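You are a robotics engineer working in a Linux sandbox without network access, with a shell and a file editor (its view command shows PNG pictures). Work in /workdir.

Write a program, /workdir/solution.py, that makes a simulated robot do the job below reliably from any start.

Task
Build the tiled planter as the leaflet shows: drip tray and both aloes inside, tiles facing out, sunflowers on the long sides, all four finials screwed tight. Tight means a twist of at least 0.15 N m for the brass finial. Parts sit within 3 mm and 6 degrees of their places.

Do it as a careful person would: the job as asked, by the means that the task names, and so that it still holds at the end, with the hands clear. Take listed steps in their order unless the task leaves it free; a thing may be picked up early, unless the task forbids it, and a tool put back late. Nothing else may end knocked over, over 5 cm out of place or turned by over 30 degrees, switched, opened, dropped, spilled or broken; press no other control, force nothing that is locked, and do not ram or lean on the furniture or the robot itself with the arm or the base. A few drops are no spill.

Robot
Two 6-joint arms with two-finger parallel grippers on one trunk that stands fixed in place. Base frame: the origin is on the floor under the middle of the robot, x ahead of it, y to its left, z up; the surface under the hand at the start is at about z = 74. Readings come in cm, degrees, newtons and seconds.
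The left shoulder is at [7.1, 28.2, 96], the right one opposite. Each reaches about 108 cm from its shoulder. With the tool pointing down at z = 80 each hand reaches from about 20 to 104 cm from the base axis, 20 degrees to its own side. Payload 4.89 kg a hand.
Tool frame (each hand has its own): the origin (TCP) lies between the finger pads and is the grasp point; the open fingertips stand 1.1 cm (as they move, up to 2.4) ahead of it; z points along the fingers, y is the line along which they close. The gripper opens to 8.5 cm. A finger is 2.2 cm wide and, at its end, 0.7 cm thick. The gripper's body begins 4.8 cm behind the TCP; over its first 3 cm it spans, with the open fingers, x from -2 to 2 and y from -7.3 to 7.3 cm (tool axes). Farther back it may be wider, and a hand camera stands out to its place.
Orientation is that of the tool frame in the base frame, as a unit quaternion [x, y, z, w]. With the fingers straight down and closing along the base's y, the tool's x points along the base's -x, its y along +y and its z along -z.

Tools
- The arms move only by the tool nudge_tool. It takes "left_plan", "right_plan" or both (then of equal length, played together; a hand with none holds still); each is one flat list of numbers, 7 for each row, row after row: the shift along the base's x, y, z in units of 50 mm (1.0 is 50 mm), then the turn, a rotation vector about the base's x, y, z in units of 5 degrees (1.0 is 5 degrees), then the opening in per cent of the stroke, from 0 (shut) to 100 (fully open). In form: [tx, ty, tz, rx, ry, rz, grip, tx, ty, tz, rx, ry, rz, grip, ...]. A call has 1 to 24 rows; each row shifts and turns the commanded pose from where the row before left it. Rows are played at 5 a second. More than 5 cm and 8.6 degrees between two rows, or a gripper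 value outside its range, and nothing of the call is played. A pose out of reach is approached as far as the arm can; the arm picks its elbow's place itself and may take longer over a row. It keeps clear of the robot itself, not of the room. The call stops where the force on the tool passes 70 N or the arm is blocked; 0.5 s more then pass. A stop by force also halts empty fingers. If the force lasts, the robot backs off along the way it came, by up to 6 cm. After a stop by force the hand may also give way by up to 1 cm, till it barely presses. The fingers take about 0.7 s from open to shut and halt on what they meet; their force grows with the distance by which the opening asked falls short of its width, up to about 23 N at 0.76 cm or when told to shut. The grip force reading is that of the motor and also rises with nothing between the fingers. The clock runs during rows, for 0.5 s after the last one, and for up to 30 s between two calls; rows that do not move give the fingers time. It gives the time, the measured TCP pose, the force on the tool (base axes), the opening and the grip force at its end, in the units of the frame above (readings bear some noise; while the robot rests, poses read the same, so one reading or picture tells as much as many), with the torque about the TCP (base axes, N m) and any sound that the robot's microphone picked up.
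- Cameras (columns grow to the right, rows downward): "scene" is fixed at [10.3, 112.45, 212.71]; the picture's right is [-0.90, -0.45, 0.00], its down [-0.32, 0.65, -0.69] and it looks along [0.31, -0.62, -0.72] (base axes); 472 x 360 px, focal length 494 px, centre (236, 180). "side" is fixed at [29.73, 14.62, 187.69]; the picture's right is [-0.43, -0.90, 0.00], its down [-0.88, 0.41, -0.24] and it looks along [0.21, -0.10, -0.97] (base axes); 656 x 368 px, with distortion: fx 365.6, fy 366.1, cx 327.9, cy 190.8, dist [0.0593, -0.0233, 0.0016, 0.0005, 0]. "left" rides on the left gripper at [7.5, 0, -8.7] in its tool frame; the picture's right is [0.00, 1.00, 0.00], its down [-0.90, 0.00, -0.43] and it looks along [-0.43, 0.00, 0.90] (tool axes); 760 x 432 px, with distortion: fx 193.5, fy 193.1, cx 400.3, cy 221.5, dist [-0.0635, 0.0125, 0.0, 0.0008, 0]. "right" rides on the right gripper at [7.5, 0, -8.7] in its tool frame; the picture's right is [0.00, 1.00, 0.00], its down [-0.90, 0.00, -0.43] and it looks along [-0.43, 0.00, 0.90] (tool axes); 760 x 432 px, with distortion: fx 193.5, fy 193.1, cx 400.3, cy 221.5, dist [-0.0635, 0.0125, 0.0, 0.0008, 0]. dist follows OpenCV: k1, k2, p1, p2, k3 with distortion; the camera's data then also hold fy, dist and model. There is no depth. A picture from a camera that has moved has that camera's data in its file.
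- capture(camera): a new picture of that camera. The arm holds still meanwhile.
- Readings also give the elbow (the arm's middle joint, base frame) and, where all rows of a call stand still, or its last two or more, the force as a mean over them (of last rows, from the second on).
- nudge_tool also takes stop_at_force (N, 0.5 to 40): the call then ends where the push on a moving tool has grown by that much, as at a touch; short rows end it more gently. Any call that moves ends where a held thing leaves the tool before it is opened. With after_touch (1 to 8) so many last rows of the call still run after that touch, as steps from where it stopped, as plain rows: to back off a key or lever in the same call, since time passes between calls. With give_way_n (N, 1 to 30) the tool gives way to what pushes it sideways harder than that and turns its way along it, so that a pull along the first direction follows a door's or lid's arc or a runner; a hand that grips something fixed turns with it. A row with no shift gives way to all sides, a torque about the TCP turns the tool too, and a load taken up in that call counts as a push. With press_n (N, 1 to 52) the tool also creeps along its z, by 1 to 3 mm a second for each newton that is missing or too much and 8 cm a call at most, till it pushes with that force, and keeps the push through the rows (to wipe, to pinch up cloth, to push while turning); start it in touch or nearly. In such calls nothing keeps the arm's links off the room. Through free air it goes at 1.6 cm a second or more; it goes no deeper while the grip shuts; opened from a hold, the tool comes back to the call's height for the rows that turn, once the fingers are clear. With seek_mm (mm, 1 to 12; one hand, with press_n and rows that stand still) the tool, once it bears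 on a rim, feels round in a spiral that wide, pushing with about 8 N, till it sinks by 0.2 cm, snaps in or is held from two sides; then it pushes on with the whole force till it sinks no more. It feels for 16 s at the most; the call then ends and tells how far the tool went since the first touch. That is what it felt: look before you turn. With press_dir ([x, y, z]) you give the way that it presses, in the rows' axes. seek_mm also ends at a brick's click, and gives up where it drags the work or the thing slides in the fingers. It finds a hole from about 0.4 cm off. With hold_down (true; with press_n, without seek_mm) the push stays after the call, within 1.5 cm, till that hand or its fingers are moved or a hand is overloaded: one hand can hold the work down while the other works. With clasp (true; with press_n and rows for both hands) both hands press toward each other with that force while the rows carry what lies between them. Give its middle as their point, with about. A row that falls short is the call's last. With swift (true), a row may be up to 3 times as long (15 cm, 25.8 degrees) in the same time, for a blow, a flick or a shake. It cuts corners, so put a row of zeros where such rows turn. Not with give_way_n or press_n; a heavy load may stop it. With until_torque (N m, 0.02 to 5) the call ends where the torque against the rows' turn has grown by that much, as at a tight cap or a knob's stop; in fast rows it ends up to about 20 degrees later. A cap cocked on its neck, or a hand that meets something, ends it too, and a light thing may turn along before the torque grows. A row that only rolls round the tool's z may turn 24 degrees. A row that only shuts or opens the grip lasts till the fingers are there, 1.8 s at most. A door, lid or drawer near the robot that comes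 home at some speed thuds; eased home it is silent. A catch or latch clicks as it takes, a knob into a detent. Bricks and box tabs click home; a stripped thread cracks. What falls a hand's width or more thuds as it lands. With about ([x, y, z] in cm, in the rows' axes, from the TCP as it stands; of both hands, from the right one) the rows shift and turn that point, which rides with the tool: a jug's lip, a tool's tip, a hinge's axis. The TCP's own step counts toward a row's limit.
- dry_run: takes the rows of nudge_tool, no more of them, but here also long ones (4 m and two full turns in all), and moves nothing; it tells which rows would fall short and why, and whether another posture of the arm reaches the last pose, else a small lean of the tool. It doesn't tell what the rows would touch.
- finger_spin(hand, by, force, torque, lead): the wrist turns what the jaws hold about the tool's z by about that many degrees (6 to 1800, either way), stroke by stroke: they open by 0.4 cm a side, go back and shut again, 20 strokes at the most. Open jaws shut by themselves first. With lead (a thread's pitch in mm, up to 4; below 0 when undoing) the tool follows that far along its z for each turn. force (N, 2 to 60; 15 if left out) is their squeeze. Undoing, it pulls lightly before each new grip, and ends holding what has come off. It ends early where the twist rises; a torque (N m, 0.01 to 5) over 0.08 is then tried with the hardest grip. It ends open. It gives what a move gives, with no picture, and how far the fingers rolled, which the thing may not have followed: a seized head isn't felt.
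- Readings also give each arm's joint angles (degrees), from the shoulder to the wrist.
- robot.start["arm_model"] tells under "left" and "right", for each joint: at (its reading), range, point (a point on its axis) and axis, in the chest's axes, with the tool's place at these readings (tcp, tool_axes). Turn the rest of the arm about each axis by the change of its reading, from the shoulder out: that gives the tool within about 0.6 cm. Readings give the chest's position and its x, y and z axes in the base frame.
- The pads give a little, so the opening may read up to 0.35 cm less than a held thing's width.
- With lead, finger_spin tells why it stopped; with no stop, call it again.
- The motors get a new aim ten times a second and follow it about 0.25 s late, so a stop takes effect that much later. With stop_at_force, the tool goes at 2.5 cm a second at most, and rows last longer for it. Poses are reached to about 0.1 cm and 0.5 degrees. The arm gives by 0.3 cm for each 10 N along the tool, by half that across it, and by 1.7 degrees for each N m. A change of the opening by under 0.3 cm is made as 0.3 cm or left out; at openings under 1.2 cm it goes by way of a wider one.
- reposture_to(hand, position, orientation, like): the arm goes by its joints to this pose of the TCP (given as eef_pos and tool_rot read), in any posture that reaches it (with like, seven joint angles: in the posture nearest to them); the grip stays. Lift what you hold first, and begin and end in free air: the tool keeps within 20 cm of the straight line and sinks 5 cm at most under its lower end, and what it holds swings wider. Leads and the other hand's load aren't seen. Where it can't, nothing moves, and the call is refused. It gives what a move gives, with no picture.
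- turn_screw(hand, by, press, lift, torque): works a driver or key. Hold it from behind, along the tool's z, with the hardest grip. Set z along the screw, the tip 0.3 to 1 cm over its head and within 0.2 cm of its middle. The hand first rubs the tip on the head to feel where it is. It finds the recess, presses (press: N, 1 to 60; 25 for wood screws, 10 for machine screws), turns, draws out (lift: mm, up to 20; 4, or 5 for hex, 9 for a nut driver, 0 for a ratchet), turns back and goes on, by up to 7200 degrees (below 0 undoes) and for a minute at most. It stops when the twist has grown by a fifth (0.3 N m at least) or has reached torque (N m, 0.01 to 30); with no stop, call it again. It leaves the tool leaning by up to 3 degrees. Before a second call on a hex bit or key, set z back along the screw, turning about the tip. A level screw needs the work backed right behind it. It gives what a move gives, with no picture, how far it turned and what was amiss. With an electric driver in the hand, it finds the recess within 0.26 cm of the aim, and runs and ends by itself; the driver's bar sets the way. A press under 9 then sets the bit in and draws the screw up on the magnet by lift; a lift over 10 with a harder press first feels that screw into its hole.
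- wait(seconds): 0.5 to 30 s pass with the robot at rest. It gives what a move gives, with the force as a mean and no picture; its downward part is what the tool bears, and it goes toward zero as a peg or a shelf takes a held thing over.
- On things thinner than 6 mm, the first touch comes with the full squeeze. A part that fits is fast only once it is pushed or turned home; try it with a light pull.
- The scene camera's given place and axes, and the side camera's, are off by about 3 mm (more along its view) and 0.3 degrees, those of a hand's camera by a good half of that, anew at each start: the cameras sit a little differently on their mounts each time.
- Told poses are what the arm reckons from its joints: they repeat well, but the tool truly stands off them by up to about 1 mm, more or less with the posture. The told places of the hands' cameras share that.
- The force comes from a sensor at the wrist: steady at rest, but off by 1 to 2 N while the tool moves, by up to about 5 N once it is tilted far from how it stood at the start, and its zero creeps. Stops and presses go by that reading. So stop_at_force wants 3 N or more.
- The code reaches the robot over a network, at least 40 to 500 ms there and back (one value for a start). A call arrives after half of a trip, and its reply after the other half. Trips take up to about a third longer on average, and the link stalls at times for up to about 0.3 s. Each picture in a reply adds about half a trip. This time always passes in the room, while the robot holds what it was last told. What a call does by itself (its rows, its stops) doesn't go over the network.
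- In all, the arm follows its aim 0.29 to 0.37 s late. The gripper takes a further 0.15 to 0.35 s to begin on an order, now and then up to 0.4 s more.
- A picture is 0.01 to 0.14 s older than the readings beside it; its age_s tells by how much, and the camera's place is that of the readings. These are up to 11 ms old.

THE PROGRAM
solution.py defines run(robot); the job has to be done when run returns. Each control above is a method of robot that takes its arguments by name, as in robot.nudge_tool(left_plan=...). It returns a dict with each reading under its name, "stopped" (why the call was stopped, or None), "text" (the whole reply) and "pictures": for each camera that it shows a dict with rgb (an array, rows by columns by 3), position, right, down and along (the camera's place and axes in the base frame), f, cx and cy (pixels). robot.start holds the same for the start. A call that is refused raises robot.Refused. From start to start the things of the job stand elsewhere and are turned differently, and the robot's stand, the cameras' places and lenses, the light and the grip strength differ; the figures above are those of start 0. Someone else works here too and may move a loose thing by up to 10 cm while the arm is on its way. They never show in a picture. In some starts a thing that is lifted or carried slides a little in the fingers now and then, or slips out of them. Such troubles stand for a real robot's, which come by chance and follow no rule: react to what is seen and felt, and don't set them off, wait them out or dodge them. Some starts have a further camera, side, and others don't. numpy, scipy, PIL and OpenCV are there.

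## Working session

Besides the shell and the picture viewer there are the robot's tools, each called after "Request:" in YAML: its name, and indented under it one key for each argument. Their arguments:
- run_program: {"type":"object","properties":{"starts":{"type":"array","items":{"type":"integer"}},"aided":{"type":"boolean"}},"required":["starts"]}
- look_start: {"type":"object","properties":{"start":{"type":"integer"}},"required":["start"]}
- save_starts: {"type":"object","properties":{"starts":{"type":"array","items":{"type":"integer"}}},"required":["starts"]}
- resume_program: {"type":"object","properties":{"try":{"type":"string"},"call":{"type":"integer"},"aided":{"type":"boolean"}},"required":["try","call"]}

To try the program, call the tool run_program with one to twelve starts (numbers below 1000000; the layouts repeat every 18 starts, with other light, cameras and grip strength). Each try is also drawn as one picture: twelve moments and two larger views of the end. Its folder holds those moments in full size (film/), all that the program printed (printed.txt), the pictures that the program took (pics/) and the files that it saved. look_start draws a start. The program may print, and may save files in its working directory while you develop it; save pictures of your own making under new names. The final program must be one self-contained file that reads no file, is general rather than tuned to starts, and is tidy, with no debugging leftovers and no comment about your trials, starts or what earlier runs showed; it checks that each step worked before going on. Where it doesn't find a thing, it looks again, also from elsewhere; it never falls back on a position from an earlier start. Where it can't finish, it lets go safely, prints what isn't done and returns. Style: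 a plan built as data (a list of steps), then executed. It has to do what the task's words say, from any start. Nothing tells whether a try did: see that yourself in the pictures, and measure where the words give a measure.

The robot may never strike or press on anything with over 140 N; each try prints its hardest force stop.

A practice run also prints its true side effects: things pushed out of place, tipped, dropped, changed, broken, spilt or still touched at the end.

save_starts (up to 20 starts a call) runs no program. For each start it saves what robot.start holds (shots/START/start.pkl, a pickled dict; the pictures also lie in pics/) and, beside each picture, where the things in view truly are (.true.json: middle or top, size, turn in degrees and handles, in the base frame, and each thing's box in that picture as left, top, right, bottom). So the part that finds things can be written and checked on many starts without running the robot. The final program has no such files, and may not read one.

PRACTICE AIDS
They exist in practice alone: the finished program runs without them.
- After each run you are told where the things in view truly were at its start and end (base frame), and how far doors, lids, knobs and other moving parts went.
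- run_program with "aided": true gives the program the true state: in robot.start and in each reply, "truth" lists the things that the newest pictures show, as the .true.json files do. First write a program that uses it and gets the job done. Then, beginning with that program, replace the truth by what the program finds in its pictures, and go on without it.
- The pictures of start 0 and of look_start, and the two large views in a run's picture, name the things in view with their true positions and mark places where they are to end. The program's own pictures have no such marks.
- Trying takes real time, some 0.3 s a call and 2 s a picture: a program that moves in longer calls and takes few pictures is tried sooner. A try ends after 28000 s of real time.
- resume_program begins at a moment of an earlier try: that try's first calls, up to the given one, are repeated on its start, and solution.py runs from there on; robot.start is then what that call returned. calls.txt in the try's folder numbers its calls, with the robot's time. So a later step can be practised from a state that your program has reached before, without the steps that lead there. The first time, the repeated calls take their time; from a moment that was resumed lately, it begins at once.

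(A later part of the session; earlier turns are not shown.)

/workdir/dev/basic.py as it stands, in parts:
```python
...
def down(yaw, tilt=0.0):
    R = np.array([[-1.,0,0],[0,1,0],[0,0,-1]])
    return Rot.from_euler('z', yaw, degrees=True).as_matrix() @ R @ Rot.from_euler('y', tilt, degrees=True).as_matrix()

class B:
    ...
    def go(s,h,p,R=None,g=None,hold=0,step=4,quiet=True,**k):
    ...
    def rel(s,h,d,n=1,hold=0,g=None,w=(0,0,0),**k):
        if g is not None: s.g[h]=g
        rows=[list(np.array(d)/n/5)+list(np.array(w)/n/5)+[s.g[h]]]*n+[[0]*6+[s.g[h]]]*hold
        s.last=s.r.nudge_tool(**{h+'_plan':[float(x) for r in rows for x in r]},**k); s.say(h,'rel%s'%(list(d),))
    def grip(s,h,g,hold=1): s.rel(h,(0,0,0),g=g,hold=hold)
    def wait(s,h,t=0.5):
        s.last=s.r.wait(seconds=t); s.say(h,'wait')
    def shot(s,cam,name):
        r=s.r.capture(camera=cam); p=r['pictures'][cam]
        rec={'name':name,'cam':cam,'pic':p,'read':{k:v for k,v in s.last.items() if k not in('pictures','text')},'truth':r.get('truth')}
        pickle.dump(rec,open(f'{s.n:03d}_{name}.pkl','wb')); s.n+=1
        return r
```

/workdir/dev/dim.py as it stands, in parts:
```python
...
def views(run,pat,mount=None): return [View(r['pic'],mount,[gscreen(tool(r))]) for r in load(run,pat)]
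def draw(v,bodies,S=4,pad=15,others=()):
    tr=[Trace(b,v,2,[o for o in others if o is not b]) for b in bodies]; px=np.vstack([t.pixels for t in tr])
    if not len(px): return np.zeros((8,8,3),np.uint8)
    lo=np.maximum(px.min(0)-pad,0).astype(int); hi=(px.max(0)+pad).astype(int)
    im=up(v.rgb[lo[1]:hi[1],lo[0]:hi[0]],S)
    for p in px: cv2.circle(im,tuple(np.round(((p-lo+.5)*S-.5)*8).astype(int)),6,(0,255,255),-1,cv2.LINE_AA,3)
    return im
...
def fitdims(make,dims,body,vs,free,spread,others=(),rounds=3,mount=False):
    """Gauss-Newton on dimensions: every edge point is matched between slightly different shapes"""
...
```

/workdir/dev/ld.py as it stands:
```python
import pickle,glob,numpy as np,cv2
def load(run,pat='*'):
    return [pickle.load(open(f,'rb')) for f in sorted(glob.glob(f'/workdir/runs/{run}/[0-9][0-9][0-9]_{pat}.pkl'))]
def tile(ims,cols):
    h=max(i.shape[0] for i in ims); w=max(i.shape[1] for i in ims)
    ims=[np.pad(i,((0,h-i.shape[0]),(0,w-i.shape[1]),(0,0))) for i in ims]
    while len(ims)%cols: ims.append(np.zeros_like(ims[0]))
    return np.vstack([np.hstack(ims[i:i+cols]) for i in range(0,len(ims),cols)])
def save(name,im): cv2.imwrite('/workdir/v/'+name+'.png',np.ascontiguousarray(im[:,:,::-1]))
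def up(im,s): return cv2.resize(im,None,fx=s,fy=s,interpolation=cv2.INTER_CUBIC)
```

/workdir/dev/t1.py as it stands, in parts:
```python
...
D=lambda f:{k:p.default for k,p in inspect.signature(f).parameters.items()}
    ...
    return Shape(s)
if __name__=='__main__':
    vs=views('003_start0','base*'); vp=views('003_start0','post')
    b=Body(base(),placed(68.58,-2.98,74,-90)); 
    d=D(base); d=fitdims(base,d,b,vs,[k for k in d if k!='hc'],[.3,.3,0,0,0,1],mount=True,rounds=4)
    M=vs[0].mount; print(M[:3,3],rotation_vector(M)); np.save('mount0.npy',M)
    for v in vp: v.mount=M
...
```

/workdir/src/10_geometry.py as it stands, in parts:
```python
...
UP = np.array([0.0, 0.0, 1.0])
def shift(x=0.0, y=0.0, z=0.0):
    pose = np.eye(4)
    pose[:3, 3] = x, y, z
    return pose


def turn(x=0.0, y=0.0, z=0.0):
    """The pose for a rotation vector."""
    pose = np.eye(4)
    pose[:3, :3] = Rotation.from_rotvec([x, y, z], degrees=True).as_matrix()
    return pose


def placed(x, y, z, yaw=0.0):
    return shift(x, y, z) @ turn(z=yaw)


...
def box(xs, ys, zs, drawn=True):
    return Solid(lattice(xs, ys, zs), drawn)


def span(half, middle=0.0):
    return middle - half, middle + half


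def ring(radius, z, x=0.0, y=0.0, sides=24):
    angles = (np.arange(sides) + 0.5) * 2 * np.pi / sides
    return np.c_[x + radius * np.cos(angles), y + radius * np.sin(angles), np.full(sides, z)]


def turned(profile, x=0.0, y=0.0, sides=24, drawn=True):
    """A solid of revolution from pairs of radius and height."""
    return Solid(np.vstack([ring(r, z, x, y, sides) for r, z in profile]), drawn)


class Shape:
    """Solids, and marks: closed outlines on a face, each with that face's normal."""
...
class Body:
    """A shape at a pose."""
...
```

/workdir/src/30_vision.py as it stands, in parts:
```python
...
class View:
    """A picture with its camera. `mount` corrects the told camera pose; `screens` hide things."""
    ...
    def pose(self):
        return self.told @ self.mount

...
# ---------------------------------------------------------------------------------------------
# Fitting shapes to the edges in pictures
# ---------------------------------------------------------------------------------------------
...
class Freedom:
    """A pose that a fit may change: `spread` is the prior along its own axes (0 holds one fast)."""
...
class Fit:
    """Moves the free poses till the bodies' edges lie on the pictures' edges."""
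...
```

View /workdir/v/a.png

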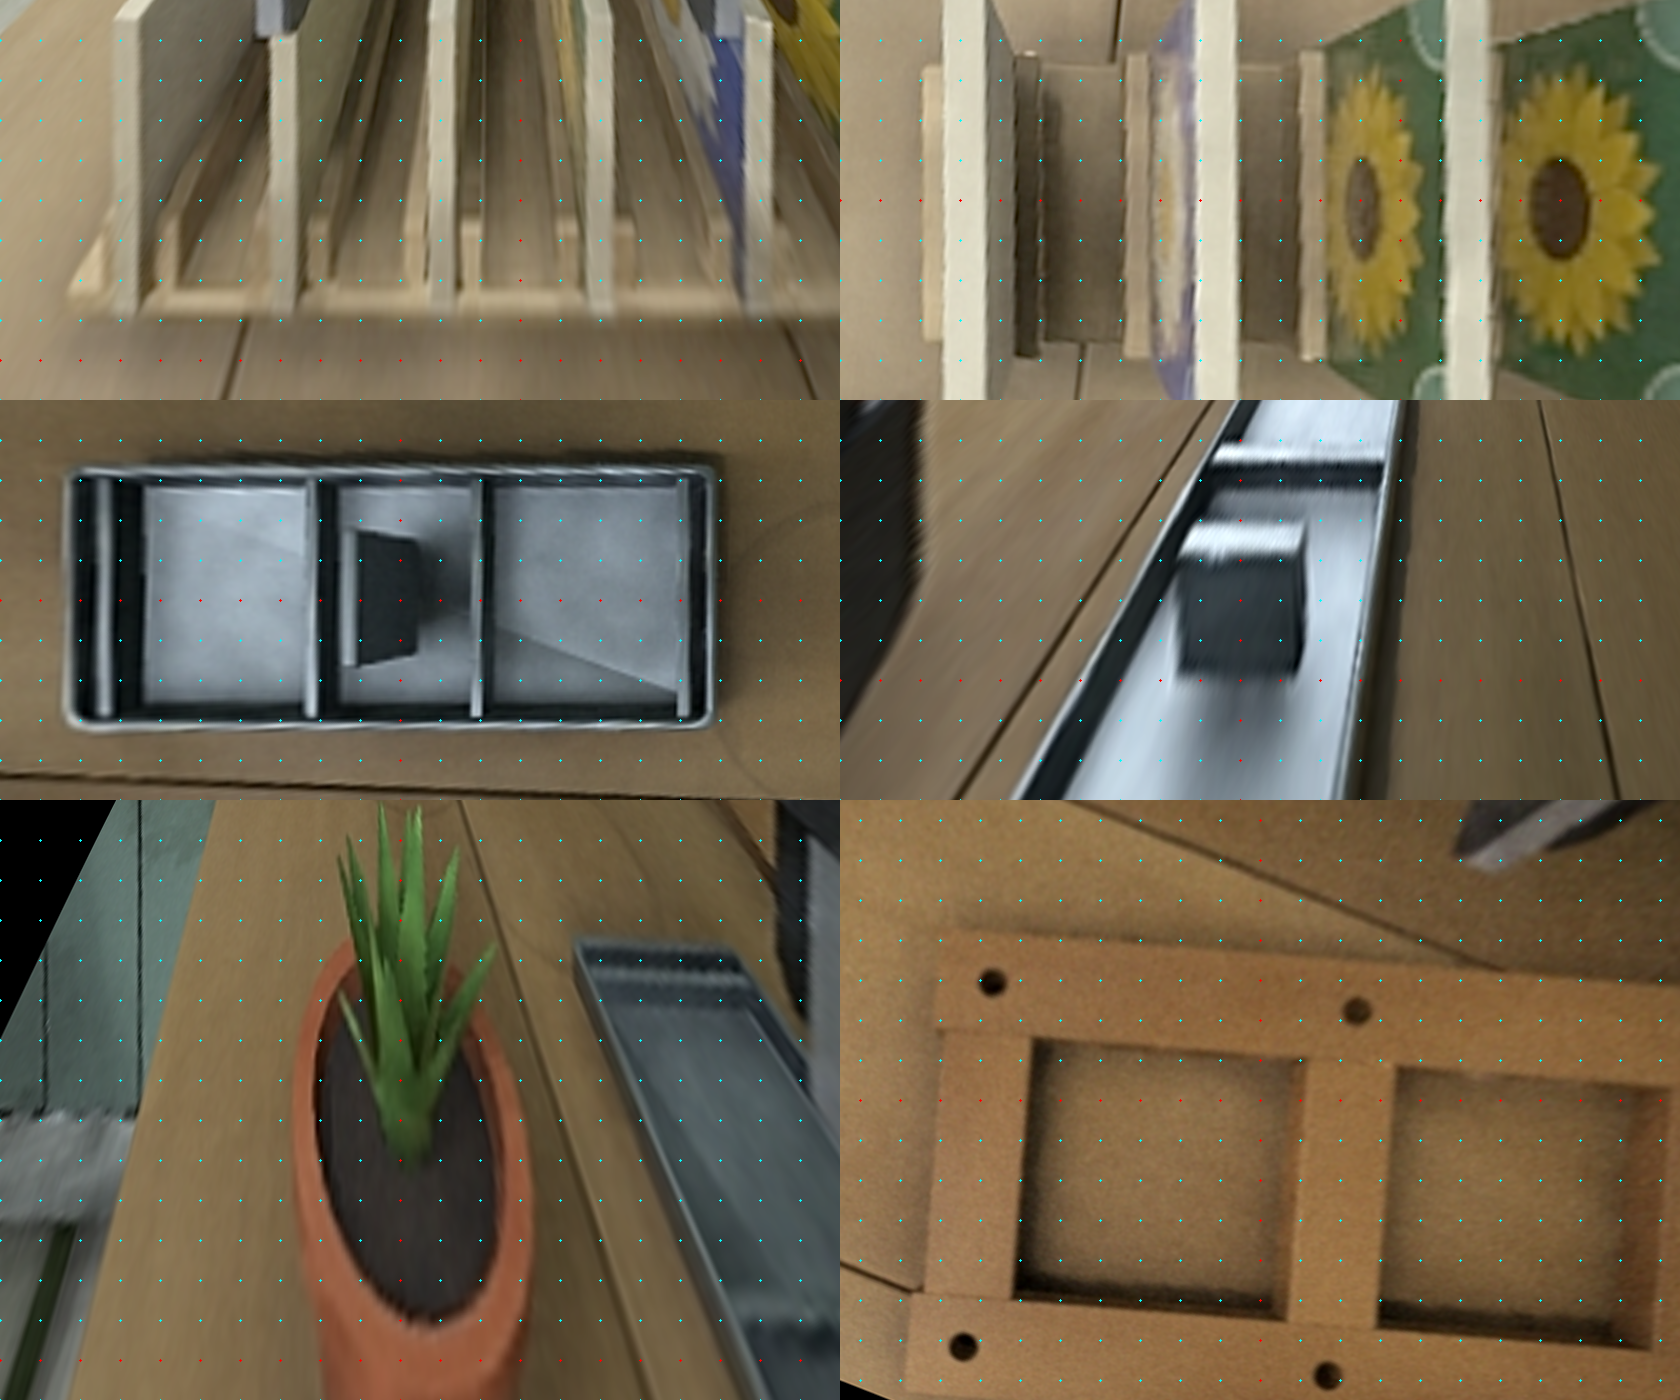

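```bash
cd /workdir/dev; cat > t2.py <<'E'
from dim import *
from t1 import D
M=np.load('mount0.npy')
def tray(lx=7.95,ly=3.25,h=1.3,t=.22,a=2.05,b=7.2,rt=.15,rh=1.0,fw=1.5,ft=.15,fh=3.4):
    s=[box(span(lx),sorted((k*ly,k*(ly-t))),(0,h)) for k in(-1,1)]+[box(sorted((k*lx,k*(lx-t))),span(ly-t),(0,h)) for k in(-1,1)]
    s+=[box(span(rt,x),span(ly-t),(.15,rh)) for x in(-a,a,-b,b)]+[box(span(ft),span(fw),(.15,fh)),box(span(lx-t),span(ly-t),(0,.15),False)]
    return Shape(s)
def aloe(r0=2.0,r1=2.55,r2=2.78,h=6.4,hb=5.2,ri=2.3):
    return Shape([turned([(r0,0),(r1,hb)]),turned([(r2,hb),(r2,h)]),turned([(.5,h),(2,10.5),(1.3,12.8)],drawn=False,sides=8)],[(ring(ri,h),UP)])
def tilef(w=3.8,t=.35,h=7.6): return Shape([box(span(w),span(t),(0,h))])
def fin(r0=1.0,f=.3,a=.55,b=1.6,rc=1.28,rd=1.05,r1=.92,r2=.52,L=3.3):
    return Shape([turned([(r0,0),(r0,f)],sides=16),turned([(.7,f),(.7,a)],drawn=False,sides=8),turned([(rc,a),(rc,b)],sides=16),turned([(rd,b),(r1,2.3),(r2,2.95),(.08,L)],sides=16)])
def frame(lx=10.6,ly=5.85,wy=3.25,c=1.1,wx=7.85,ex=10.3,h=1.0,r=.35,px=9.15,py=4.573):
    s=[box(span(lx),sorted((k*wy,k*ly)),(0,h)) for k in(-1,1)]+[box(sorted((k*wx,k*ex)),span(wy),(0,h)) for k in(-1,1)]+[box(span(c),span(wy),(0,h))]
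    return Shape(s,[(ring(r,h,j*px,k*py,12),UP) for j in(-1,0,1) for k in(-1,1)])
if __name__=='__main__':
    vt=views('003_start0','tile',M); vy=views('003_start0','tray',M); va=views('003_start0','aloe',M); vf=views('003_start0','fin',M)+[views('003_start0','base*',M)[i] for i in (8,12)]
    b=Body(tray(),placed(62.7,-29.3,74,-88)); d=D(tray); fitdims(tray,d,b,vy+va,list(d),[.3,.3,.05,0,0,2],rounds=4); ims=[draw(vy[4],[b],3),draw(vy[1],[b],4)]
    b=Body(aloe(),placed(51.7,-31.4,74,0)); d=D(aloe); fitdims(aloe,d,b,va+vy,list(d),[.3,.3,.05,0,0,0],rounds=6); ims+=[draw(va[1],[b],4),draw(vy[4],[b],4)]
    ts=[Body(tilef(),placed(55+3.98*i,16.9+.42*i,74.8,-84)) for i in range(6)]
    for b in ts[:4]:
        fitdims(tilef,D(tilef),b,vt,['w','t'],[.3,.3,.2,1,1,2],others=[o for o in ts if o is not b]); print(np.round(b.pose[:3,2],3))
    for p,yaw in(((49.35,1-5.9),-90),((52.9+1.1,2.0-1.3),-25)):
        b=Body(fin(),placed(*p,75.25,yaw+180)@turn(y=90)); 
        Fit([(b,v) for v in vf],[Freedom([b],'pose',[.1,.5,.5,10,0,0])],reach=(9,5,3))
        d=D(fin); fitdims(fin,d,b,vf,list(d),[.1,.3,.3,3,0,0],rounds=5); ims+=[draw(vf[0],[b],6),draw(vf[3],[b],8)]
    r=pickle.load(open('/workdir/runs/002_start0/frame1.pkl','rb')); fv=[View(r['pictures']['right'])]
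    T=placed(79.7,-40.3,74,-68)@shift(2.0,-2.3,0)@turn(z=-4.5)
    b=Body(frame(),T); d=D(frame); fitdims(frame,d,b,fv,[k for k in d if k not in('px','py')],[.3,.3,.3,0,0,2],rounds=5); ims+=[draw(fv[0],[b],2)]
    save('a',tile([i[:450,:600] for i in ims],3))
E
python3 t2.py
```

```text
score 0.704 {'lx': 7.894, 'ly': 3.208, 'h': 1.262, 't': 0.234, 'a': 2.03, 'b': 7.144, 'rt': 0.158, 'rh': 1.035, 'fw': 1.456, 'ft': 0.163, 'fh': 3.035} pose [ 62.746 -29.243  74.396] -88.0
score 0.832 {'r0': 2.001, 'r1': 2.581, 'r2': 2.803, 'h': 6.599, 'hb': 5.393, 'ri': 2.276} pose [ 51.794 -31.409  74.079] 0.0
score 0.786 {'w': 3.773, 't': 0.329, 'h': 7.6} pose [55.136 16.884 74.864] -83.89
[-0.  0.  1.]
score 0.767 {'w': 3.765, 't': 0.347, 'h': 7.6} pose [59.08  17.304 74.864] -83.81
[0.002 0.001 1.   ]
score 0.785 {'w': 3.753, 't': 0.342, 'h': 7.6} pose [63.105 17.74  74.882] -83.9
[-0.005  0.     1.   ]
score 0.800 {'w': 3.754, 't': 0.349, 'h': 7.6} pose [67.057 18.171 74.859] -83.83
[-0.002 -0.     1.   ]
score 0.772 {'r0': 0.979, 'f': 0.219, 'a': 0.558, 'b': 1.552, 'rc': 1.225, 'rd': 1.107, 'r1': 0.966, 'r2': 0.482, 'L': 3.13} pose [49.187 -4.782 75.342] 90.0
score 0.366 {'r0': 0.695, 'f': 0.315, 'a': 0.688, 'b': 1.721, 'rc': 1.336, 'rd': 0.705, 'r1': 0.689, 'r2': 0.553, 'L': 3.154} pose [54.347  0.735 75.255] 155.0
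score 0.756 {'lx': 10.542, 'ly': 5.825, 'wy': 3.302, 'c': 1.105, 'wx': 8.03, 'ex': 10.236, 'h': 1.087, 'r': 0.317, 'px': 9.15, 'py': 4.573} pose [ 78.3   -43.065  74.109] -72.57
```

View /workdir/v/a.png

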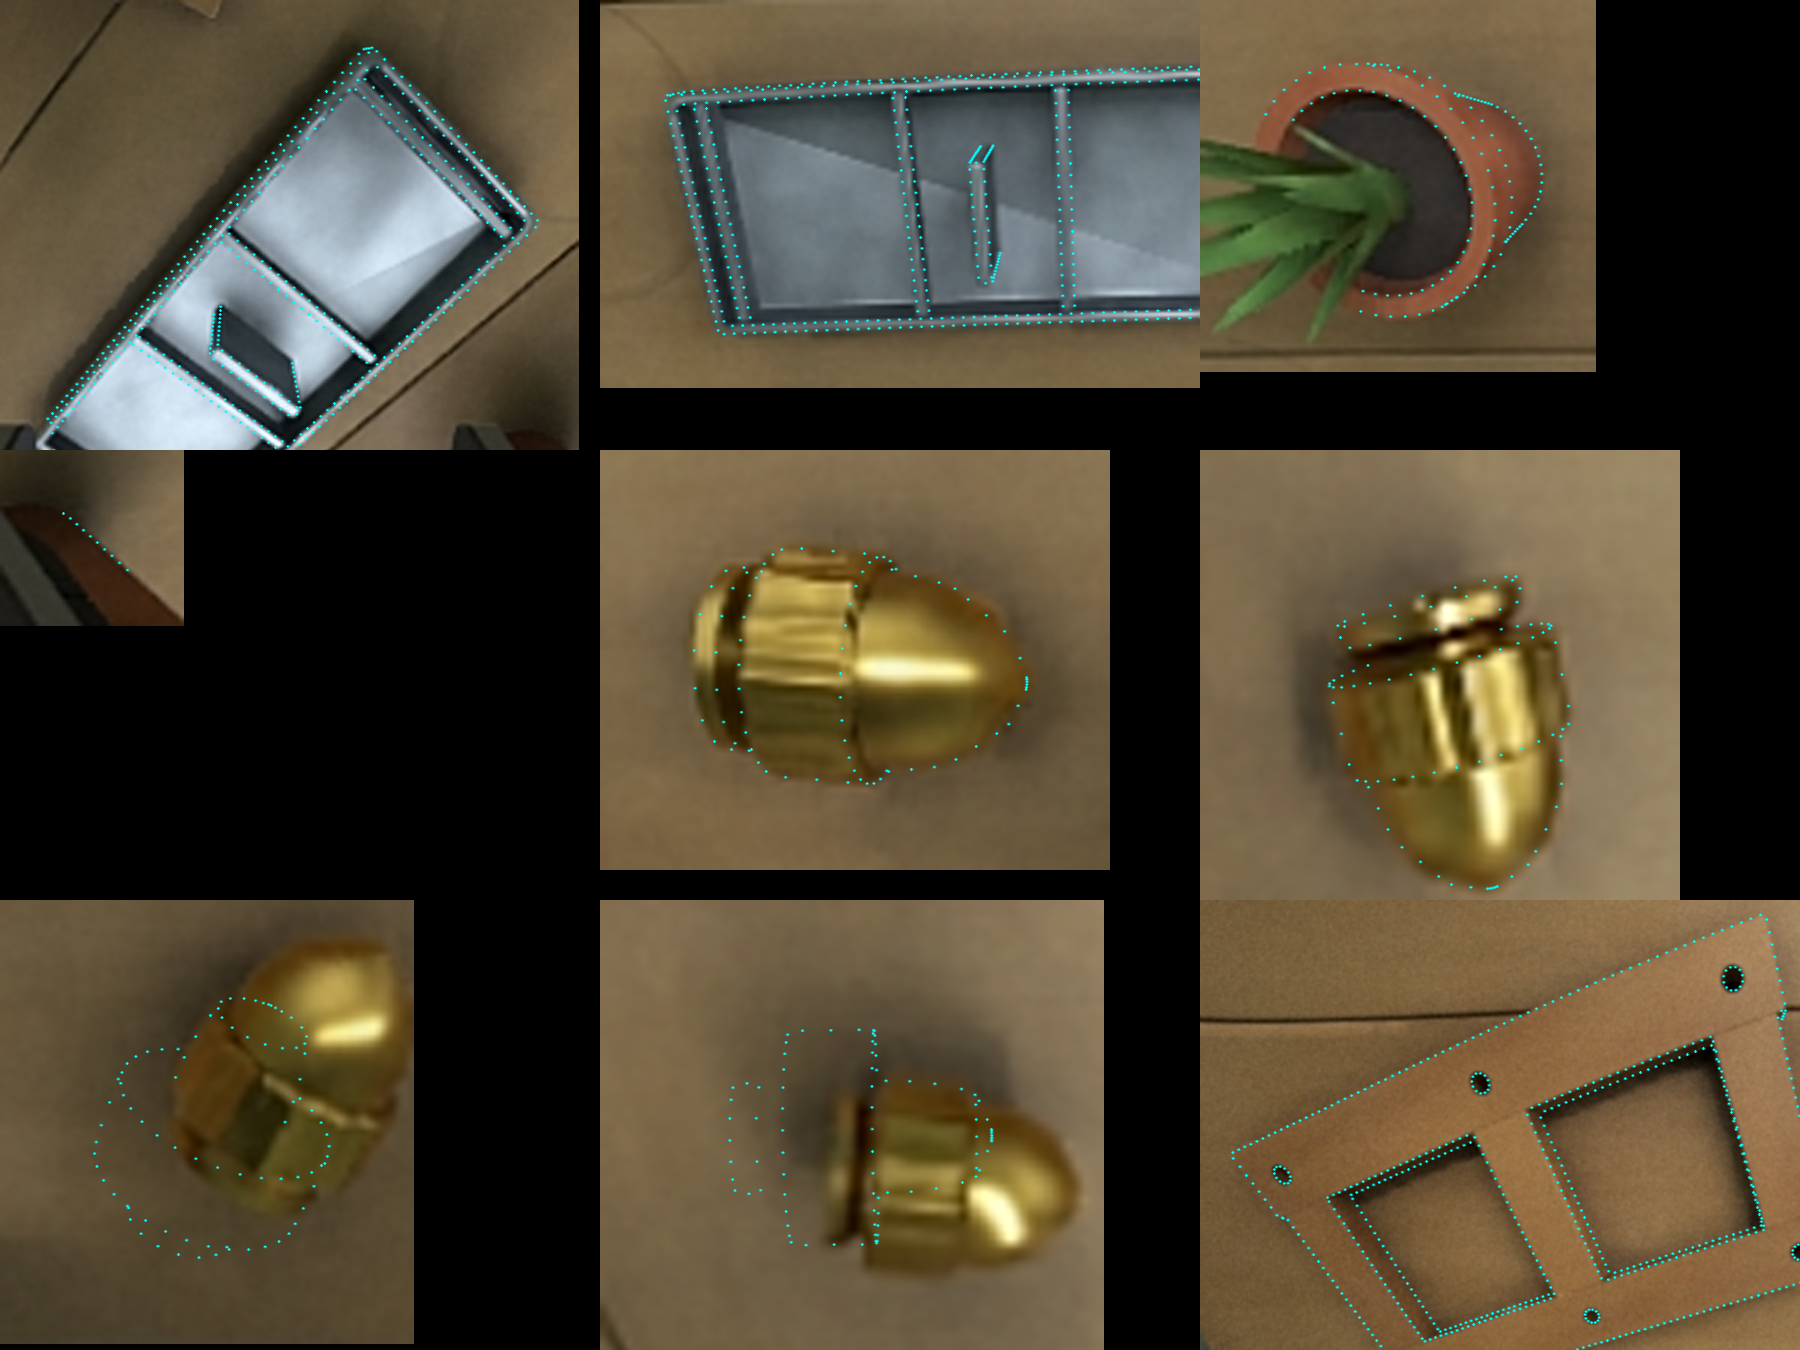

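```bash
cd /workdir
cat > solution.py <<'E'
import sys; sys.path.insert(0,'/workdir/dev')
from basic import *
def run(robot):
    b=B(robot); h='left'
    b.go('right',[60,-30,105],down(0))
    T=np.array([68.5,5,96.]); cmd=np.array(robot.start['left_eef_pos'])
    log=[]
    def mv(p,n=1,hold=0,tag='',**k):
        nonlocal cmd
        d=np.array(p)-cmd; cmd=np.array(p,float)
        b.last=robot.nudge_tool(left_plan=[float(x) for x in (list(d/n/5)+[0,0,0,100])*n+[0,0,0,0,0,0,100]*hold],**k)
        p,R=b.pose(h); print(tag,np.round(cmd-T,2),'err',np.round(p-cmd,2),np.round(Rot.from_matrix(R@down(0).T).as_rotvec(degrees=True),1),b.last['left_joint angles'])
    mv(T,8,1)
    for i in range(1,13): mv(T+[0,.03*i,0],tag='y')
    for i in range(11,3,-1): mv(T+[0,.03*i,0],tag='y')
    for d in [(2,0,0),(-2,0,0),(0,2,0),(0,-2,0),(0,2,2),(0,2,2),(0,2,2),(0,.5,.5),(0,.5,.5),(0,-.5,.5),(0,-.5,.5)]:
        mv(T+d,1,tag='   away'); mv(T,1,1,tag='back')
    for d in [(0,1,1),(0,1,1),(0,-1,1),(0,-1,1)]:
        mv(T+d,1,tag='   away'); mv(T,6,1,tag='slow')
    for i in range(1,9): mv(T-[0,0,.25*i],tag='z')
    # lift the base by its near middle rod
    b.go(h,[64.0,-2.98,90],down(90),g=25); b.go(h,[64.0,-2.98,83.5],down(90),hold=1,quiet=False); b.wait(h); b.grip(h,0,2); b.wait(h)
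    b.rel(h,(0,0,2),4,2); b.wait(h); b.shot(h,'baselift'); b.shot('side','baselift')
    b.rel(h,(4,0,0),6,2,w=(0,0,-20)); b.shot(h,'baselift')
    b.rel(h,(3,0,0),6,2,w=(0,0,-15)); b.shot(h,'baselift')
    b.rel(h,(0,0,-2.5),10,stop_at_force=5); b.grip(h,25); b.rel(h,(0,0,10),4); b.shot(h,'after')
E
```

```text
(no output)
```

Request:
run_program:
  starts: [0]

```text
start 0: the program ran to its end; ended at 97 s after 77 calls; force stops 0; side effects: none; picture: runs/004_start0/film.png
truly, at the start (base frame, cm): planter base middle [68.5, -3.0, 80.1], turned -90.0 degrees; grooved post middle [69.4, 32.1, 78.1], turned 118.0 degrees; grooved post middle [57.1, 29.1, 78.1], turned 50.0 degrees; grooved post middle [82.3, 28.1, 78.1], turned -57.0 degrees; grooved post middle [56.0, 37.3, 78.1], turned -89.0 degrees; grooved post middle [48.8, 29.6, 78.1], turned 71.0 degrees; grooved post middle [72.6, 27.1, 78.1], turned 154.0 degrees; sunflower tile middle [55.0, 16.9, 78.6], turned -84.0 degrees; sunflower tile middle [63.0, 17.7, 78.6], turned -84.0 degrees; sunflower tile middle [67.0, 18.1, 78.6], turned -84.0 degrees; sunflower tile middle [74.9, 19.0, 78.6], turned -84.0 degrees; daisy tile middle [59.0, 17.3, 78.6], turned -84.0 degrees; daisy tile middle [70.9, 18.6, 78.6], turned -84.0 degrees; zinc drip tray middle [62.7, -29.3, 75.7], turned -88.0 degrees; potted aloe middle [51.7, -31.4, 80.4], turned -41.0 degrees; potted aloe middle [53.4, -13.0, 80.4], turned 91.0 degrees
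truly, at the end (base frame, cm): planter base middle [74.7, -5.4, 80.1], turned -124.0 degrees; grooved post middle [69.4, 32.1, 78.1], turned 118.0 degrees; grooved post middle [57.1, 29.1, 78.1], turned 50.0 degrees; grooved post middle [82.3, 28.1, 78.1], turned -57.0 degrees; grooved post middle [56.0, 37.3, 78.1], turned -89.0 degrees; grooved post middle [48.8, 29.6, 78.1], turned 71.0 degrees; grooved post middle [72.6, 27.1, 78.1], turned 154.0 degrees; sunflower tile middle [55.0, 16.9, 78.6], turned -84.0 degrees; sunflower tile middle [63.0, 17.7, 78.6], turned -84.0 degrees; sunflower tile middle [67.0, 18.1, 78.6], turned -84.0 degrees; sunflower tile middle [74.9, 19.0, 78.6], turned -84.0 degrees; daisy tile middle [59.0, 17.3, 78.6], turned -84.0 degrees; daisy tile middle [70.9, 18.6, 78.6], turned -84.0 degrees; zinc drip tray middle [62.7, -29.3, 75.7], turned -88.0 degrees; potted aloe middle [51.7, -31.4, 80.4], turned -41.0 degrees; potted aloe middle [53.4, -13.0, 80.4], turned 91.0 degrees
, 0.0, 70.5, 104.8, 90.0, 20.7]
slow [0. 0. 0.] err [-0.04  0.02 -0.09] [0. 0. 0.] [20.0, 33.9, 0.0, 72.6, 106.6, 90.0, 19.9]
z [ 0.    0.   -0.25] err [-0.04  0.02 -0.06] [0. 0. 0.] [20.0, 34.0, 0.0, 72.7, 106.8, 90.0, 19.9]
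z [ 0.   0.  -0.5] err [-0.05  0.03 -0.12] [0. 0. 0.] [20.0, 34.2, 0.0, 73.0, 107.2, 90.0, 20.0]
z [ 0.    0.   -0.75] err [-0.04  0.04 -0.06] [0. 0. 0.] [20.0, 34.3, 0.0, 73.2, 107.4, 90.0, 20.0]
z [ 0.  0. -1.] err [-0.06  0.04 -0.12] [0. 0. 0.] [20.0, 34.4, 0.0, 73.4, 107.8, 90.0, 20.0]
z [ 0.    0.   -1.25] err [-0.05  0.02 -0.05] [0. 0. 0.] [20.0, 34.5, 0.0, 73.6, 108.1, 90.0, 20.0]
z [ 0.   0.  -1.5] err [-0.06  0.04 -0.1 ] [0. 0. 0.] [20.0, 34.6, 0.0, 73.8, 108.4, 90.0, 20.0]
z [ 0.    0.   -1.75] err [-0.06  0.02 -0.05] [0. 0. 0.] [20.0, 34.7, 0.0, 74.0, 108.7, 90.0, 20.0]
z [ 0.  0. -2.] err [-0.05  0.01 -0.13] [0. 0. 0.] [20.0, 34.8, 0.0, 74.2, 109.1, 90.0, 20.0]
go left 77.0 [64.01, -2.94, 83.52] [-0.706, 0.708, 0.001, 0.0] F [-0.4, 0.2, -0.1] M [-0.05, -0.09, 0.02] o 2.16 0.0 None
wait left 78.2 [64.02, -2.95, 83.54] [-0.706, 0.708, 0.001, 0.0] F [0.0, 0.5, -0.2] M [-0.08, -0.02, 0.02] o 2.16 0.0 None
rel[0, 0, 0] left 80.3 [63.96, -2.96, 83.52] [0.709, -0.705, -0.001, 0.0] F [-0.2, -0.4, -0.3] M [0.04, -0.04, 0.0] o 0.59 22.0 None
wait left 81.5 [63.96, -2.96, 83.52] [0.709, -0.705, -0.001, 0.0] F [0.1, -0.1, -0.3] M [-0.01, -0.02, 0.01] o 0.59 22.8 None
rel[0, 0, 2] left 83.5 [64.0, -2.95, 85.5] [0.709, -0.705, -0.001, 0.002] F [0.0, -0.1, -6.2] M [0.02, 0.24, -0.02] o 0.59 22.4 None
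wait left 84.7 [64.0, -2.96, 85.5] [0.709, -0.705, -0.001, 0.002] F [0.0, -0.2, -6.2] M [0.03, 0.24, -0.02] o 0.59 22.7 None
rel[4, 0, 0] left 87.7 [67.97, -2.9, 85.53] [-0.576, 0.817, -0.001, -0.001] F [-0.1, 0.3, -5.9] M [0.03, 0.21, 0.0] o 0.59 22.5 None
rel[3, 0, 0] left 90.4 [70.96, -2.91, 85.45] [-0.463, 0.886, -0.003, 0.002] F [-0.4, -0.7, -5.9] M [0.25, 0.15, 0.0] o 0.59 22.0 None
rel[0, 0, -2.5] left 93.3 [71.0, -2.88, 83.88] [-0.464, 0.886, -0.005, 0.001] F [-0.2, -0.4, -6.1] M [0.2, 0.16, -0.01] o 0.59 22.3 stopped in row 9 (left hand): the force on the tool changed by as much as was asked; the commanded pose now lies on the row's line, as far along as the tool got
rel[0, 0, 0] left 94.9 [71.01, -2.89, 83.92] [-0.464, 0.886, -0.001, 0.001] F [0.3, 0.0, -0.5] M [-0.01, 0.02, -0.01] o 2.08 0.0 None
rel[0, 0, 10] left 96.5 [71.02, -2.96, 93.9] [-0.464, 0.886, -0.001, 0.001] F [-0.4, -0.5, -0.7] M [0.06, -0.06, -0.02] o 2.08 0.0 None
```

```bash
cd /workdir; grep -v away runs/004_start0/printed.txt | cut -c1-170
```

```text
 [0. 0. 0.] err [-0.07 -0.02 -0.02] [ 0.   0.  -0.1] [20.0, 33.9, 0.0, 72.5, 106.4, 90.0, 20.0]
y [0.   0.03 0.  ] err [-0.06 -0.02 -0.02] [0. 0. 0.] [20.0, 33.9, 0.0, 72.5, 106.4, 90.0, 20.0]
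y [0.   0.06 0.  ] err [ 0.    0.1  -0.01] [0. 0. 0.] [19.9, 33.9, 0.0, 72.5, 106.5, 90.0, 19.8]
y [0.   0.09 0.  ] err [-0.01  0.04 -0.02] [0. 0. 0.] [19.9, 33.9, 0.0, 72.5, 106.5, 90.0, 19.9]
y [0.   0.12 0.  ] err [-0.01  0.01 -0.01] [0. 0. 0.] [19.9, 33.9, 0.0, 72.5, 106.5, 90.0, 19.9]
y [0.   0.15 0.  ] err [-0.06  0.05 -0.01] [0. 0. 0.] [19.8, 33.8, 0.0, 72.7, 106.5, 90.0, 19.8]
y [0.   0.18 0.  ] err [-0.07  0.01 -0.01] [0. 0. 0.] [19.9, 33.8, 0.0, 72.7, 106.5, 90.0, 19.8]
y [0.   0.21 0.  ] err [-0.07 -0.02 -0.01] [0. 0. 0.] [19.9, 33.8, 0.0, 72.7, 106.5, 90.0, 19.8]
y [0.   0.24 0.  ] err [0.03 0.01 0.  ] [0. 0. 0.] [19.8, 33.9, 0.0, 72.6, 106.5, 90.0, 19.8]
y [0.   0.27 0.  ] err [-0.02  0.08  0.  ] [0. 0. 0.] [19.7, 33.7, 0.0, 72.8, 106.6, 90.0, 19.7]
y [0.  0.3 0. ] err [-0.02  0.04 -0.01] [0. 0. 0.] [19.7, 33.7, 0.0, 72.8, 106.6, 90.0, 19.7]
y [0.   0.33 0.  ] err [-0.02  0.01  0.  ] [0. 0. 0.] [19.7, 33.7, 0.0, 72.8, 106.6, 90.0, 19.7]
y [0.   0.36 0.  ] err [-0.02 -0.02  0.  ] [0. 0. 0.] [19.7, 33.7, 0.0, 72.8, 106.6, 90.0, 19.7]
y [0.   0.33 0.  ] err [-0.02  0.01 -0.01] [0. 0. 0.] [19.7, 33.7, 0.0, 72.8, 106.6, 90.0, 19.7]
y [0.  0.3 0. ] err [-0.02  0.04  0.  ] [0. 0. 0.] [19.7, 33.7, 0.0, 72.8, 106.6, 90.0, 19.7]
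y [0.   0.27 0.  ] err [-0.02  0.07  0.  ] [0. 0. 0.] [19.7, 33.7, 0.0, 72.8, 106.6, 90.0, 19.7]
y [0.   0.24 0.  ] err [-0.02  0.1   0.  ] [0. 0. 0.] [19.7, 33.7, 0.0, 72.8, 106.6, 90.0, 19.7]
y [0.   0.21 0.  ] err [ 0.03  0.03 -0.03] [0. 0. 0.] [19.8, 33.9, 0.0, 72.6, 106.5, 90.0, 19.8]
y [0.   0.18 0.  ] err [-0.02  0.06 -0.03] [0. 0. 0.] [19.8, 33.8, 0.0, 72.7, 106.5, 90.0, 19.8]
y [0.   0.15 0.  ] err [-0.06  0.06 -0.02] [0. 0. 0.] [19.9, 33.8, 0.0, 72.7, 106.5, 90.0, 19.8]
y [0.   0.12 0.  ] err [-0.06  0.09 -0.02] [0. 0. 0.] [19.9, 33.8, 0.0, 72.7, 106.5, 90.0, 19.8]
back [0. 0. 0.] err [-0.03  0.04 -0.03] [0. 0. 0.] [20.0, 33.9, 0.0, 72.5, 106.5, 90.0, 19.9]
back [0. 0. 0.] err [-0.08  0.05 -0.02] [0. 0. 0.] [20.0, 33.9, 0.0, 72.5, 106.4, 90.0, 19.9]
back [0. 0. 0.] err [-0.08  0.02  0.01] [0. 0. 0.] [20.0, 33.9, 0.0, 72.5, 106.4, 90.0, 20.0]
back [0. 0. 0.] err [-0.03  0.02  0.  ] [0. 0. 0.] [20.0, 33.9, 0.0, 72.4, 106.4, 90.0, 19.9]
back [0. 0. 0.] err [-0.08  0.06  0.04] [0. 0. 0.] [20.0, 33.9, 0.0, 72.5, 106.4, 90.0, 20.0]
back [0. 0. 0.] err [-0.08  0.07 -0.02] [0. 0. 0.] [20.0, 33.9, 0.0, 72.6, 106.5, 90.0, 20.0]
back [0. 0. 0.] err [-0.02  0.08  0.  ] [0. 0. 0.] [20.0, 33.9, 0.0, 72.5, 106.4, 90.0, 19.9]
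back [0. 0. 0.] err [-0.03  0.09  0.01] [0. 0. 0.] [19.9, 33.9, 0.0, 72.5, 106.4, 90.0, 19.9]
back [0. 0. 0.] err [-0.05  0.06 -0.02] [0. 0. 0.] [20.0, 33.9, 0.0, 72.5, 106.4, 90.0, 19.9]
back [0. 0. 0.] err [-0.05  0.03  0.02] [0. 0. 0.] [20.0, 33.9, 0.0, 72.5, 106.4, 90.0, 19.9]
back [0. 0. 0.] err [-0.04  0.02 -0.03] [0. 0. 0.] [20.0, 33.9, 0.0, 72.5, 106.5, 90.0, 19.9]
slow [0. 0. 0.] err [-0.03  0.07 -0.02] [0. 0. 0.] [19.9, 33.9, 0.0, 72.5, 106.4, 90.0, 19.9]
slow [0. 0. 0.] err [-0.04  0.03 -0.05] [0. 0. 0.] [20.0, 34.0, 0.0, 72.5, 106.5, 90.0, 19.9]
slow [0. 0. 0.] err [-0.03  0.   -0.08] [0. 0. 0.] [20.0, 34.0, 0.0, 72.5, 106.5, 90.0, 20.0]
slow [0. 0. 0.] err [-0.04  0.02 -0.09] [0. 0. 0.] [20.0, 33.9, 0.0, 72.6, 106.6, 90.0, 19.9]
z [ 0.    0.   -0.25] err [-0.04  0.02 -0.06] [0. 0. 0.] [20.0, 34.0, 0.0, 72.7, 106.8, 90.0, 19.9]
z [ 0.   0.  -0.5] err [-0.05  0.03 -0.12] [0. 0. 0.] [20.0, 34.2, 0.0, 73.0, 107.2, 90.0, 20.0]
z [ 0.    0.   -0.75] err [-0.04  0.04 -0.06] [0. 0. 0.] [20.0, 34.3, 0.0, 73.2, 107.4, 90.0, 20.0]
z [ 0.  0. -1.] err [-0.06  0.04 -0.12] [0. 0. 0.] [20.0, 34.4, 0.0, 73.4, 107.8, 90.0, 20.0]
z [ 0.    0.   -1.25] err [-0.05  0.02 -0.05] [0. 0. 0.] [20.0, 34.5, 0.0, 73.6, 108.1, 90.0, 20.0]
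z [ 0.   0.  -1.5] err [-0.06  0.04 -0.1 ] [0. 0. 0.] [20.0, 34.6, 0.0, 73.8, 108.4, 90.0, 20.0]
z [ 0.    0.   -1.75] err [-0.06  0.02 -0.05] [0. 0. 0.] [20.0, 34.7, 0.0, 74.0, 108.7, 90.0, 20.0]
z [ 0.  0. -2.] err [-0.05  0.01 -0.13] [0. 0. 0.] [20.0, 34.8, 0.0, 74.2, 109.1, 90.0, 20.0]
go left 77.0 [64.01, -2.94, 83.52] [-0.706, 0.708, 0.001, 0.0] F [-0.4, 0.2, -0.1] M [-0.05, -0.09, 0.02] o 2.16 0.0 None
wait left 78.2 [64.02, -2.95, 83.54] [-0.706, 0.708, 0.001, 0.0] F [0.0, 0.5, -0.2] M [-0.08, -0.02, 0.02] o 2.16 0.0 None
rel[0, 0, 0] left 80.3 [63.96, -2.96, 83.52] [0.709, -0.705, -0.001, 0.0] F [-0.2, -0.4, -0.3] M [0.04, -0.04, 0.0] o 0.59 22.0 None
wait left 81.5 [63.96, -2.96, 83.52] [0.709, -0.705, -0.001, 0.0] F [0.1, -0.1, -0.3] M [-0.01, -0.02, 0.01] o 0.59 22.8 None
rel[0, 0, 2] left 83.5 [64.0, -2.95, 85.5] [0.709, -0.705, -0.001, 0.002] F [0.0, -0.1, -6.2] M [0.02, 0.24, -0.02] o 0.59 22.4 None
wait left 84.7 [64.0, -2.96, 85.5] [0.709, -0.705, -0.001, 0.002] F [0.0, -0.2, -6.2] M [0.03, 0.24, -0.02] o 0.59 22.7 None
rel[4, 0, 0] left 87.7 [67.97, -2.9, 85.53] [-0.576, 0.817, -0.001, -0.001] F [-0.1, 0.3, -5.9] M [0.03, 0.21, 0.0] o 0.59 22.5 None
rel[3, 0, 0] left 90.4 [70.96, -2.91, 85.45] [-0.463, 0.886, -0.003, 0.002] F [-0.4, -0.7, -5.9] M [0.25, 0.15, 0.0] o 0.59 22.0 None
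rel[0, 0, -2.5] left 93.3 [71.0, -2.88, 83.88] [-0.464, 0.886, -0.005, 0.001] F [-0.2, -0.4, -6.1] M [0.2, 0.16, -0.01] o 0.59 22.3 stopped in row 9 (left hand): the forc
rel[0, 0, 0] left 94.9 [71.01, -2.89, 83.92] [-0.464, 0.886, -0.001, 0.001] F [0.3, 0.0, -0.5] M [-0.01, 0.02, -0.01] o 2.08 0.0 None
rel[0, 0, 10] left 96.5 [71.02, -2.96, 93.9] [-0.464, 0.886, -0.001, 0.001] F [-0.4, -0.5, -0.7] M [0.06, -0.06, -0.02] o 2.08 0.0 None
```

```bash
cd /workdir
cat >> dev/basic.py <<'E'

def TR(ax,deg): return Rot.from_rotvec(np.array(ax,float)*deg,degrees=True).as_matrix()
class C(B):
    """tracks the commanded pose"""
    def __init__(s,r):
        B.__init__(s,r); s.aim={h:list(s.pose(h)) for h in('left','right')}
    def to(s,h,p=None,R=None,g=None,hold=1,step=4,quiet=True,**k):
        if g is not None: s.g[h]=g
        p0,R0=s.aim[h]; R=R0 if R is None else R; p=p0 if p is None else np.array(p,float)
        d=p-p0; w=Rot.from_matrix(R@R0.T).as_rotvec(degrees=True)
        n=int(max(1,np.ceil(np.linalg.norm(d)/step),np.ceil(np.linalg.norm(w)/8)))
        rows=[list(d/n/5)+list(w/n/5)+[s.g[h]]]*n+[[0]*6+[s.g[h]]]*hold
        while rows:
            s.last=s.r.nudge_tool(**{h+'_plan':[float(x) for r in rows[:24] for x in r]},**k); rows=rows[24:]
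            if s.last['stopped']: break
        pm,Rm=s.pose(h)
        if s.last['stopped'] or k.get('press_n'): s.aim[h]=[pm,R]
        elif np.linalg.norm(pm-p)<.25 and np.linalg.norm(s.last[h+'_ft_force'])<8: s.aim[h]=[p+.35*(pm-p),R]
        else: s.aim[h]=[p,R]
        if not quiet or s.last['stopped']: s.say(h,'to%s'%np.round(p,2))
    def fine(s,h,p,R=None):
        for i in range(4):
            s.to(h,p,R)
            if np.linalg.norm((s.pose(h)[0]-p)[:2])<.04: break
    def dz(s,h,dz,**k): s.to(h,s.aim[h][0]+[0,0,dz],**{'quiet':False,**k})
    def sync(s,h): s.aim[h]=list(s.pose(h))
    def say(s,h,tag=''):
        l=s.last
        print(tag,l['time'],l[h+'_eef_pos'],'F',l[h+'_ft_force'],'M',l[h+'_moment'],'o',l[h+'_opening'],l[h+'_gripper_force'],(l['stopped'] or '')[:60],[x for x in l['text'].split('\n') if not x.startswith(('left_','right_','chest','time','stop','left joints','right joints'))])
E
cat > solution.py <<'E'
import sys; sys.path.insert(0,'/workdir/dev')
from basic import *
def run(robot):
    b=C(robot); h='right'; BX,BY=68.585,-2.985
    b.to('left',[60,40,105])
    print('TRAY')
    b.to(h,[62.72,-29.27,88],down(2),g=22); b.dz(h,-10.3); b.to(h,g=0,hold=2,quiet=False); b.shot(h,'tray_held'); b.dz(h,13); b.shot(h,'tray_held')
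    b.fine(h,[BX,BY,90.7],down(0)); b.shot(h,'tray_over'); b.dz(h,-10); b.dz(h,-2,step=.2,stop_at_force=4); b.to(h,g=20,quiet=False); b.dz(h,14); b.shot(h,'tray_in')
    for (x,y),by in(((53.42,-13.0),4.6),((51.75,-31.4),-4.6)):
        print('ALOE')
        b.to(h,[x,y,95],down(90),g=90); b.dz(h,-10); b.dz(h,-4.2,step=.3,stop_at_force=3); b.shot(h,'aloe_open'); b.to(h,g=0,hold=2,quiet=False); b.dz(h,3); b.shot(h,'aloe_held'); b.shot('side','aloe_held'); b.dz(h,14)
        b.fine(h,[BX,BY+by,97.8]); b.shot(h,'aloe_over'); b.dz(h,-13); b.dz(h,-3,step=.2,stop_at_force=4); b.to(h,g=80,quiet=False); b.dz(h,14); b.shot(h,'aloe_in')
    b.to(h,[62,-32,102],down(0)); h='left'
    posts=[((57.155,29.156),50.4),((56.034,37.39),-89.7),((69.46,32.17),118),((82.36,28.17),-57),((48.86,29.67),71),((72.66,27.17),154)]
    rods=[(-1,1),(1,1),(-1,0),(1,0),(-1,-1),(1,-1)]
    for ((x,y),yaw),(i,j) in zip(posts,rods):
        print('POST'); yaw=(yaw+45)%90-45
        b.to(h,[x,y,88],down(yaw),g=48); b.fine(h,[x,y,82.4]); b.to(h,g=0,hold=2,quiet=False); b.dz(h,16); b.shot(h,'post_held')
        b.to(h,[BX+i*4.573,BY+j*9.15,98.4],down(0)); b.fine(h,[BX+i*4.573,BY+j*9.15,95.1]); b.shot(h,'post_over'); b.dz(h,-11.2,step=.5,stop_at_force=4)
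        if b.pose(h)[0][2]>93:
            b.to(h,hold=3,press_n=8,seek_mm=3,quiet=False); b.dz(h,-10,step=.5,stop_at_force=4)
        b.to(h,g=45,quiet=False); b.dz(h,14)
    b.shot(h,'posts_in')
    walls={0:((-4.573,4.575),0),2:((-4.573,-4.575),0),3:((4.573,4.575),180),5:((4.573,-4.575),180),1:((0,9.15),-90),4:((0,-9.15),90)}
    for i,((x,y),rot) in walls.items():
        print('TILE'); p=[55.12+3.978*i,16.885+.428*i]; y0=96.15 if rot in(180,90) else -83.85
        if rot in(180,90): y0=-83.85
        if rot==-90: y0=96.15
        b.to(h,[*p,92],down(0),g=25); b.to(h,[*p,88],down(y0)); b.fine(h,[*p,82.9]); b.to(h,g=0,hold=2,quiet=False); b.dz(h,15); b.shot(h,'tile_held')
        b.to(h,[*p,97.9],down((y0+y0-6.15+rot)/2)); b.to(h,[BX+x,BY+y,97.9],down(y0-6.15+rot)); b.fine(h,[BX+x,BY+y,92.7]); b.shot(h,'tile_over'); b.dz(h,-9,step=.5,stop_at_force=4)
        if b.pose(h)[0][2]>90:
            b.to(h,hold=3,press_n=8,seek_mm=3,quiet=False); b.dz(h,-8,step=.5,stop_at_force=4)
        b.to(h,g=22,quiet=False); b.dz(h,12)
    b.to(h,[BX,BY,96],down(0)); b.shot(h,'tiles_in'); b.to(h,[60,35,102])
    h='right'
    b.to(h,[78.3,-43.07,90],down(17.4),g=45); b.shot(h,'frame'); b.to(h,[78.3,-43.07,82]); b.shot(h,'frame'); b.fine(h,[78.3,-43.07,76.45]); b.to(h,g=0,hold=2,quiet=False); b.shot(h,'frame_held'); b.dz(h,17); b.shot(h,'frame_held')
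    b.to(h,[BX,BY,93.4],down(0)); b.fine(h,[BX,BY,89.3]); b.shot(h,'frame_over'); b.dz(h,-3.2,step=.3,stop_at_force=4)
    if b.pose(h)[0][2]>87.5:
        b.to(h,hold=3,press_n=8,seek_mm=3,quiet=False); b.dz(h,-3,step=.5,stop_at_force=4)
    b.to(h,g=40,quiet=False); b.dz(h,10); b.shot(h,'frame_in'); b.to(h,[62,-32,102],down(0))
E
```

```text
(no output)
```

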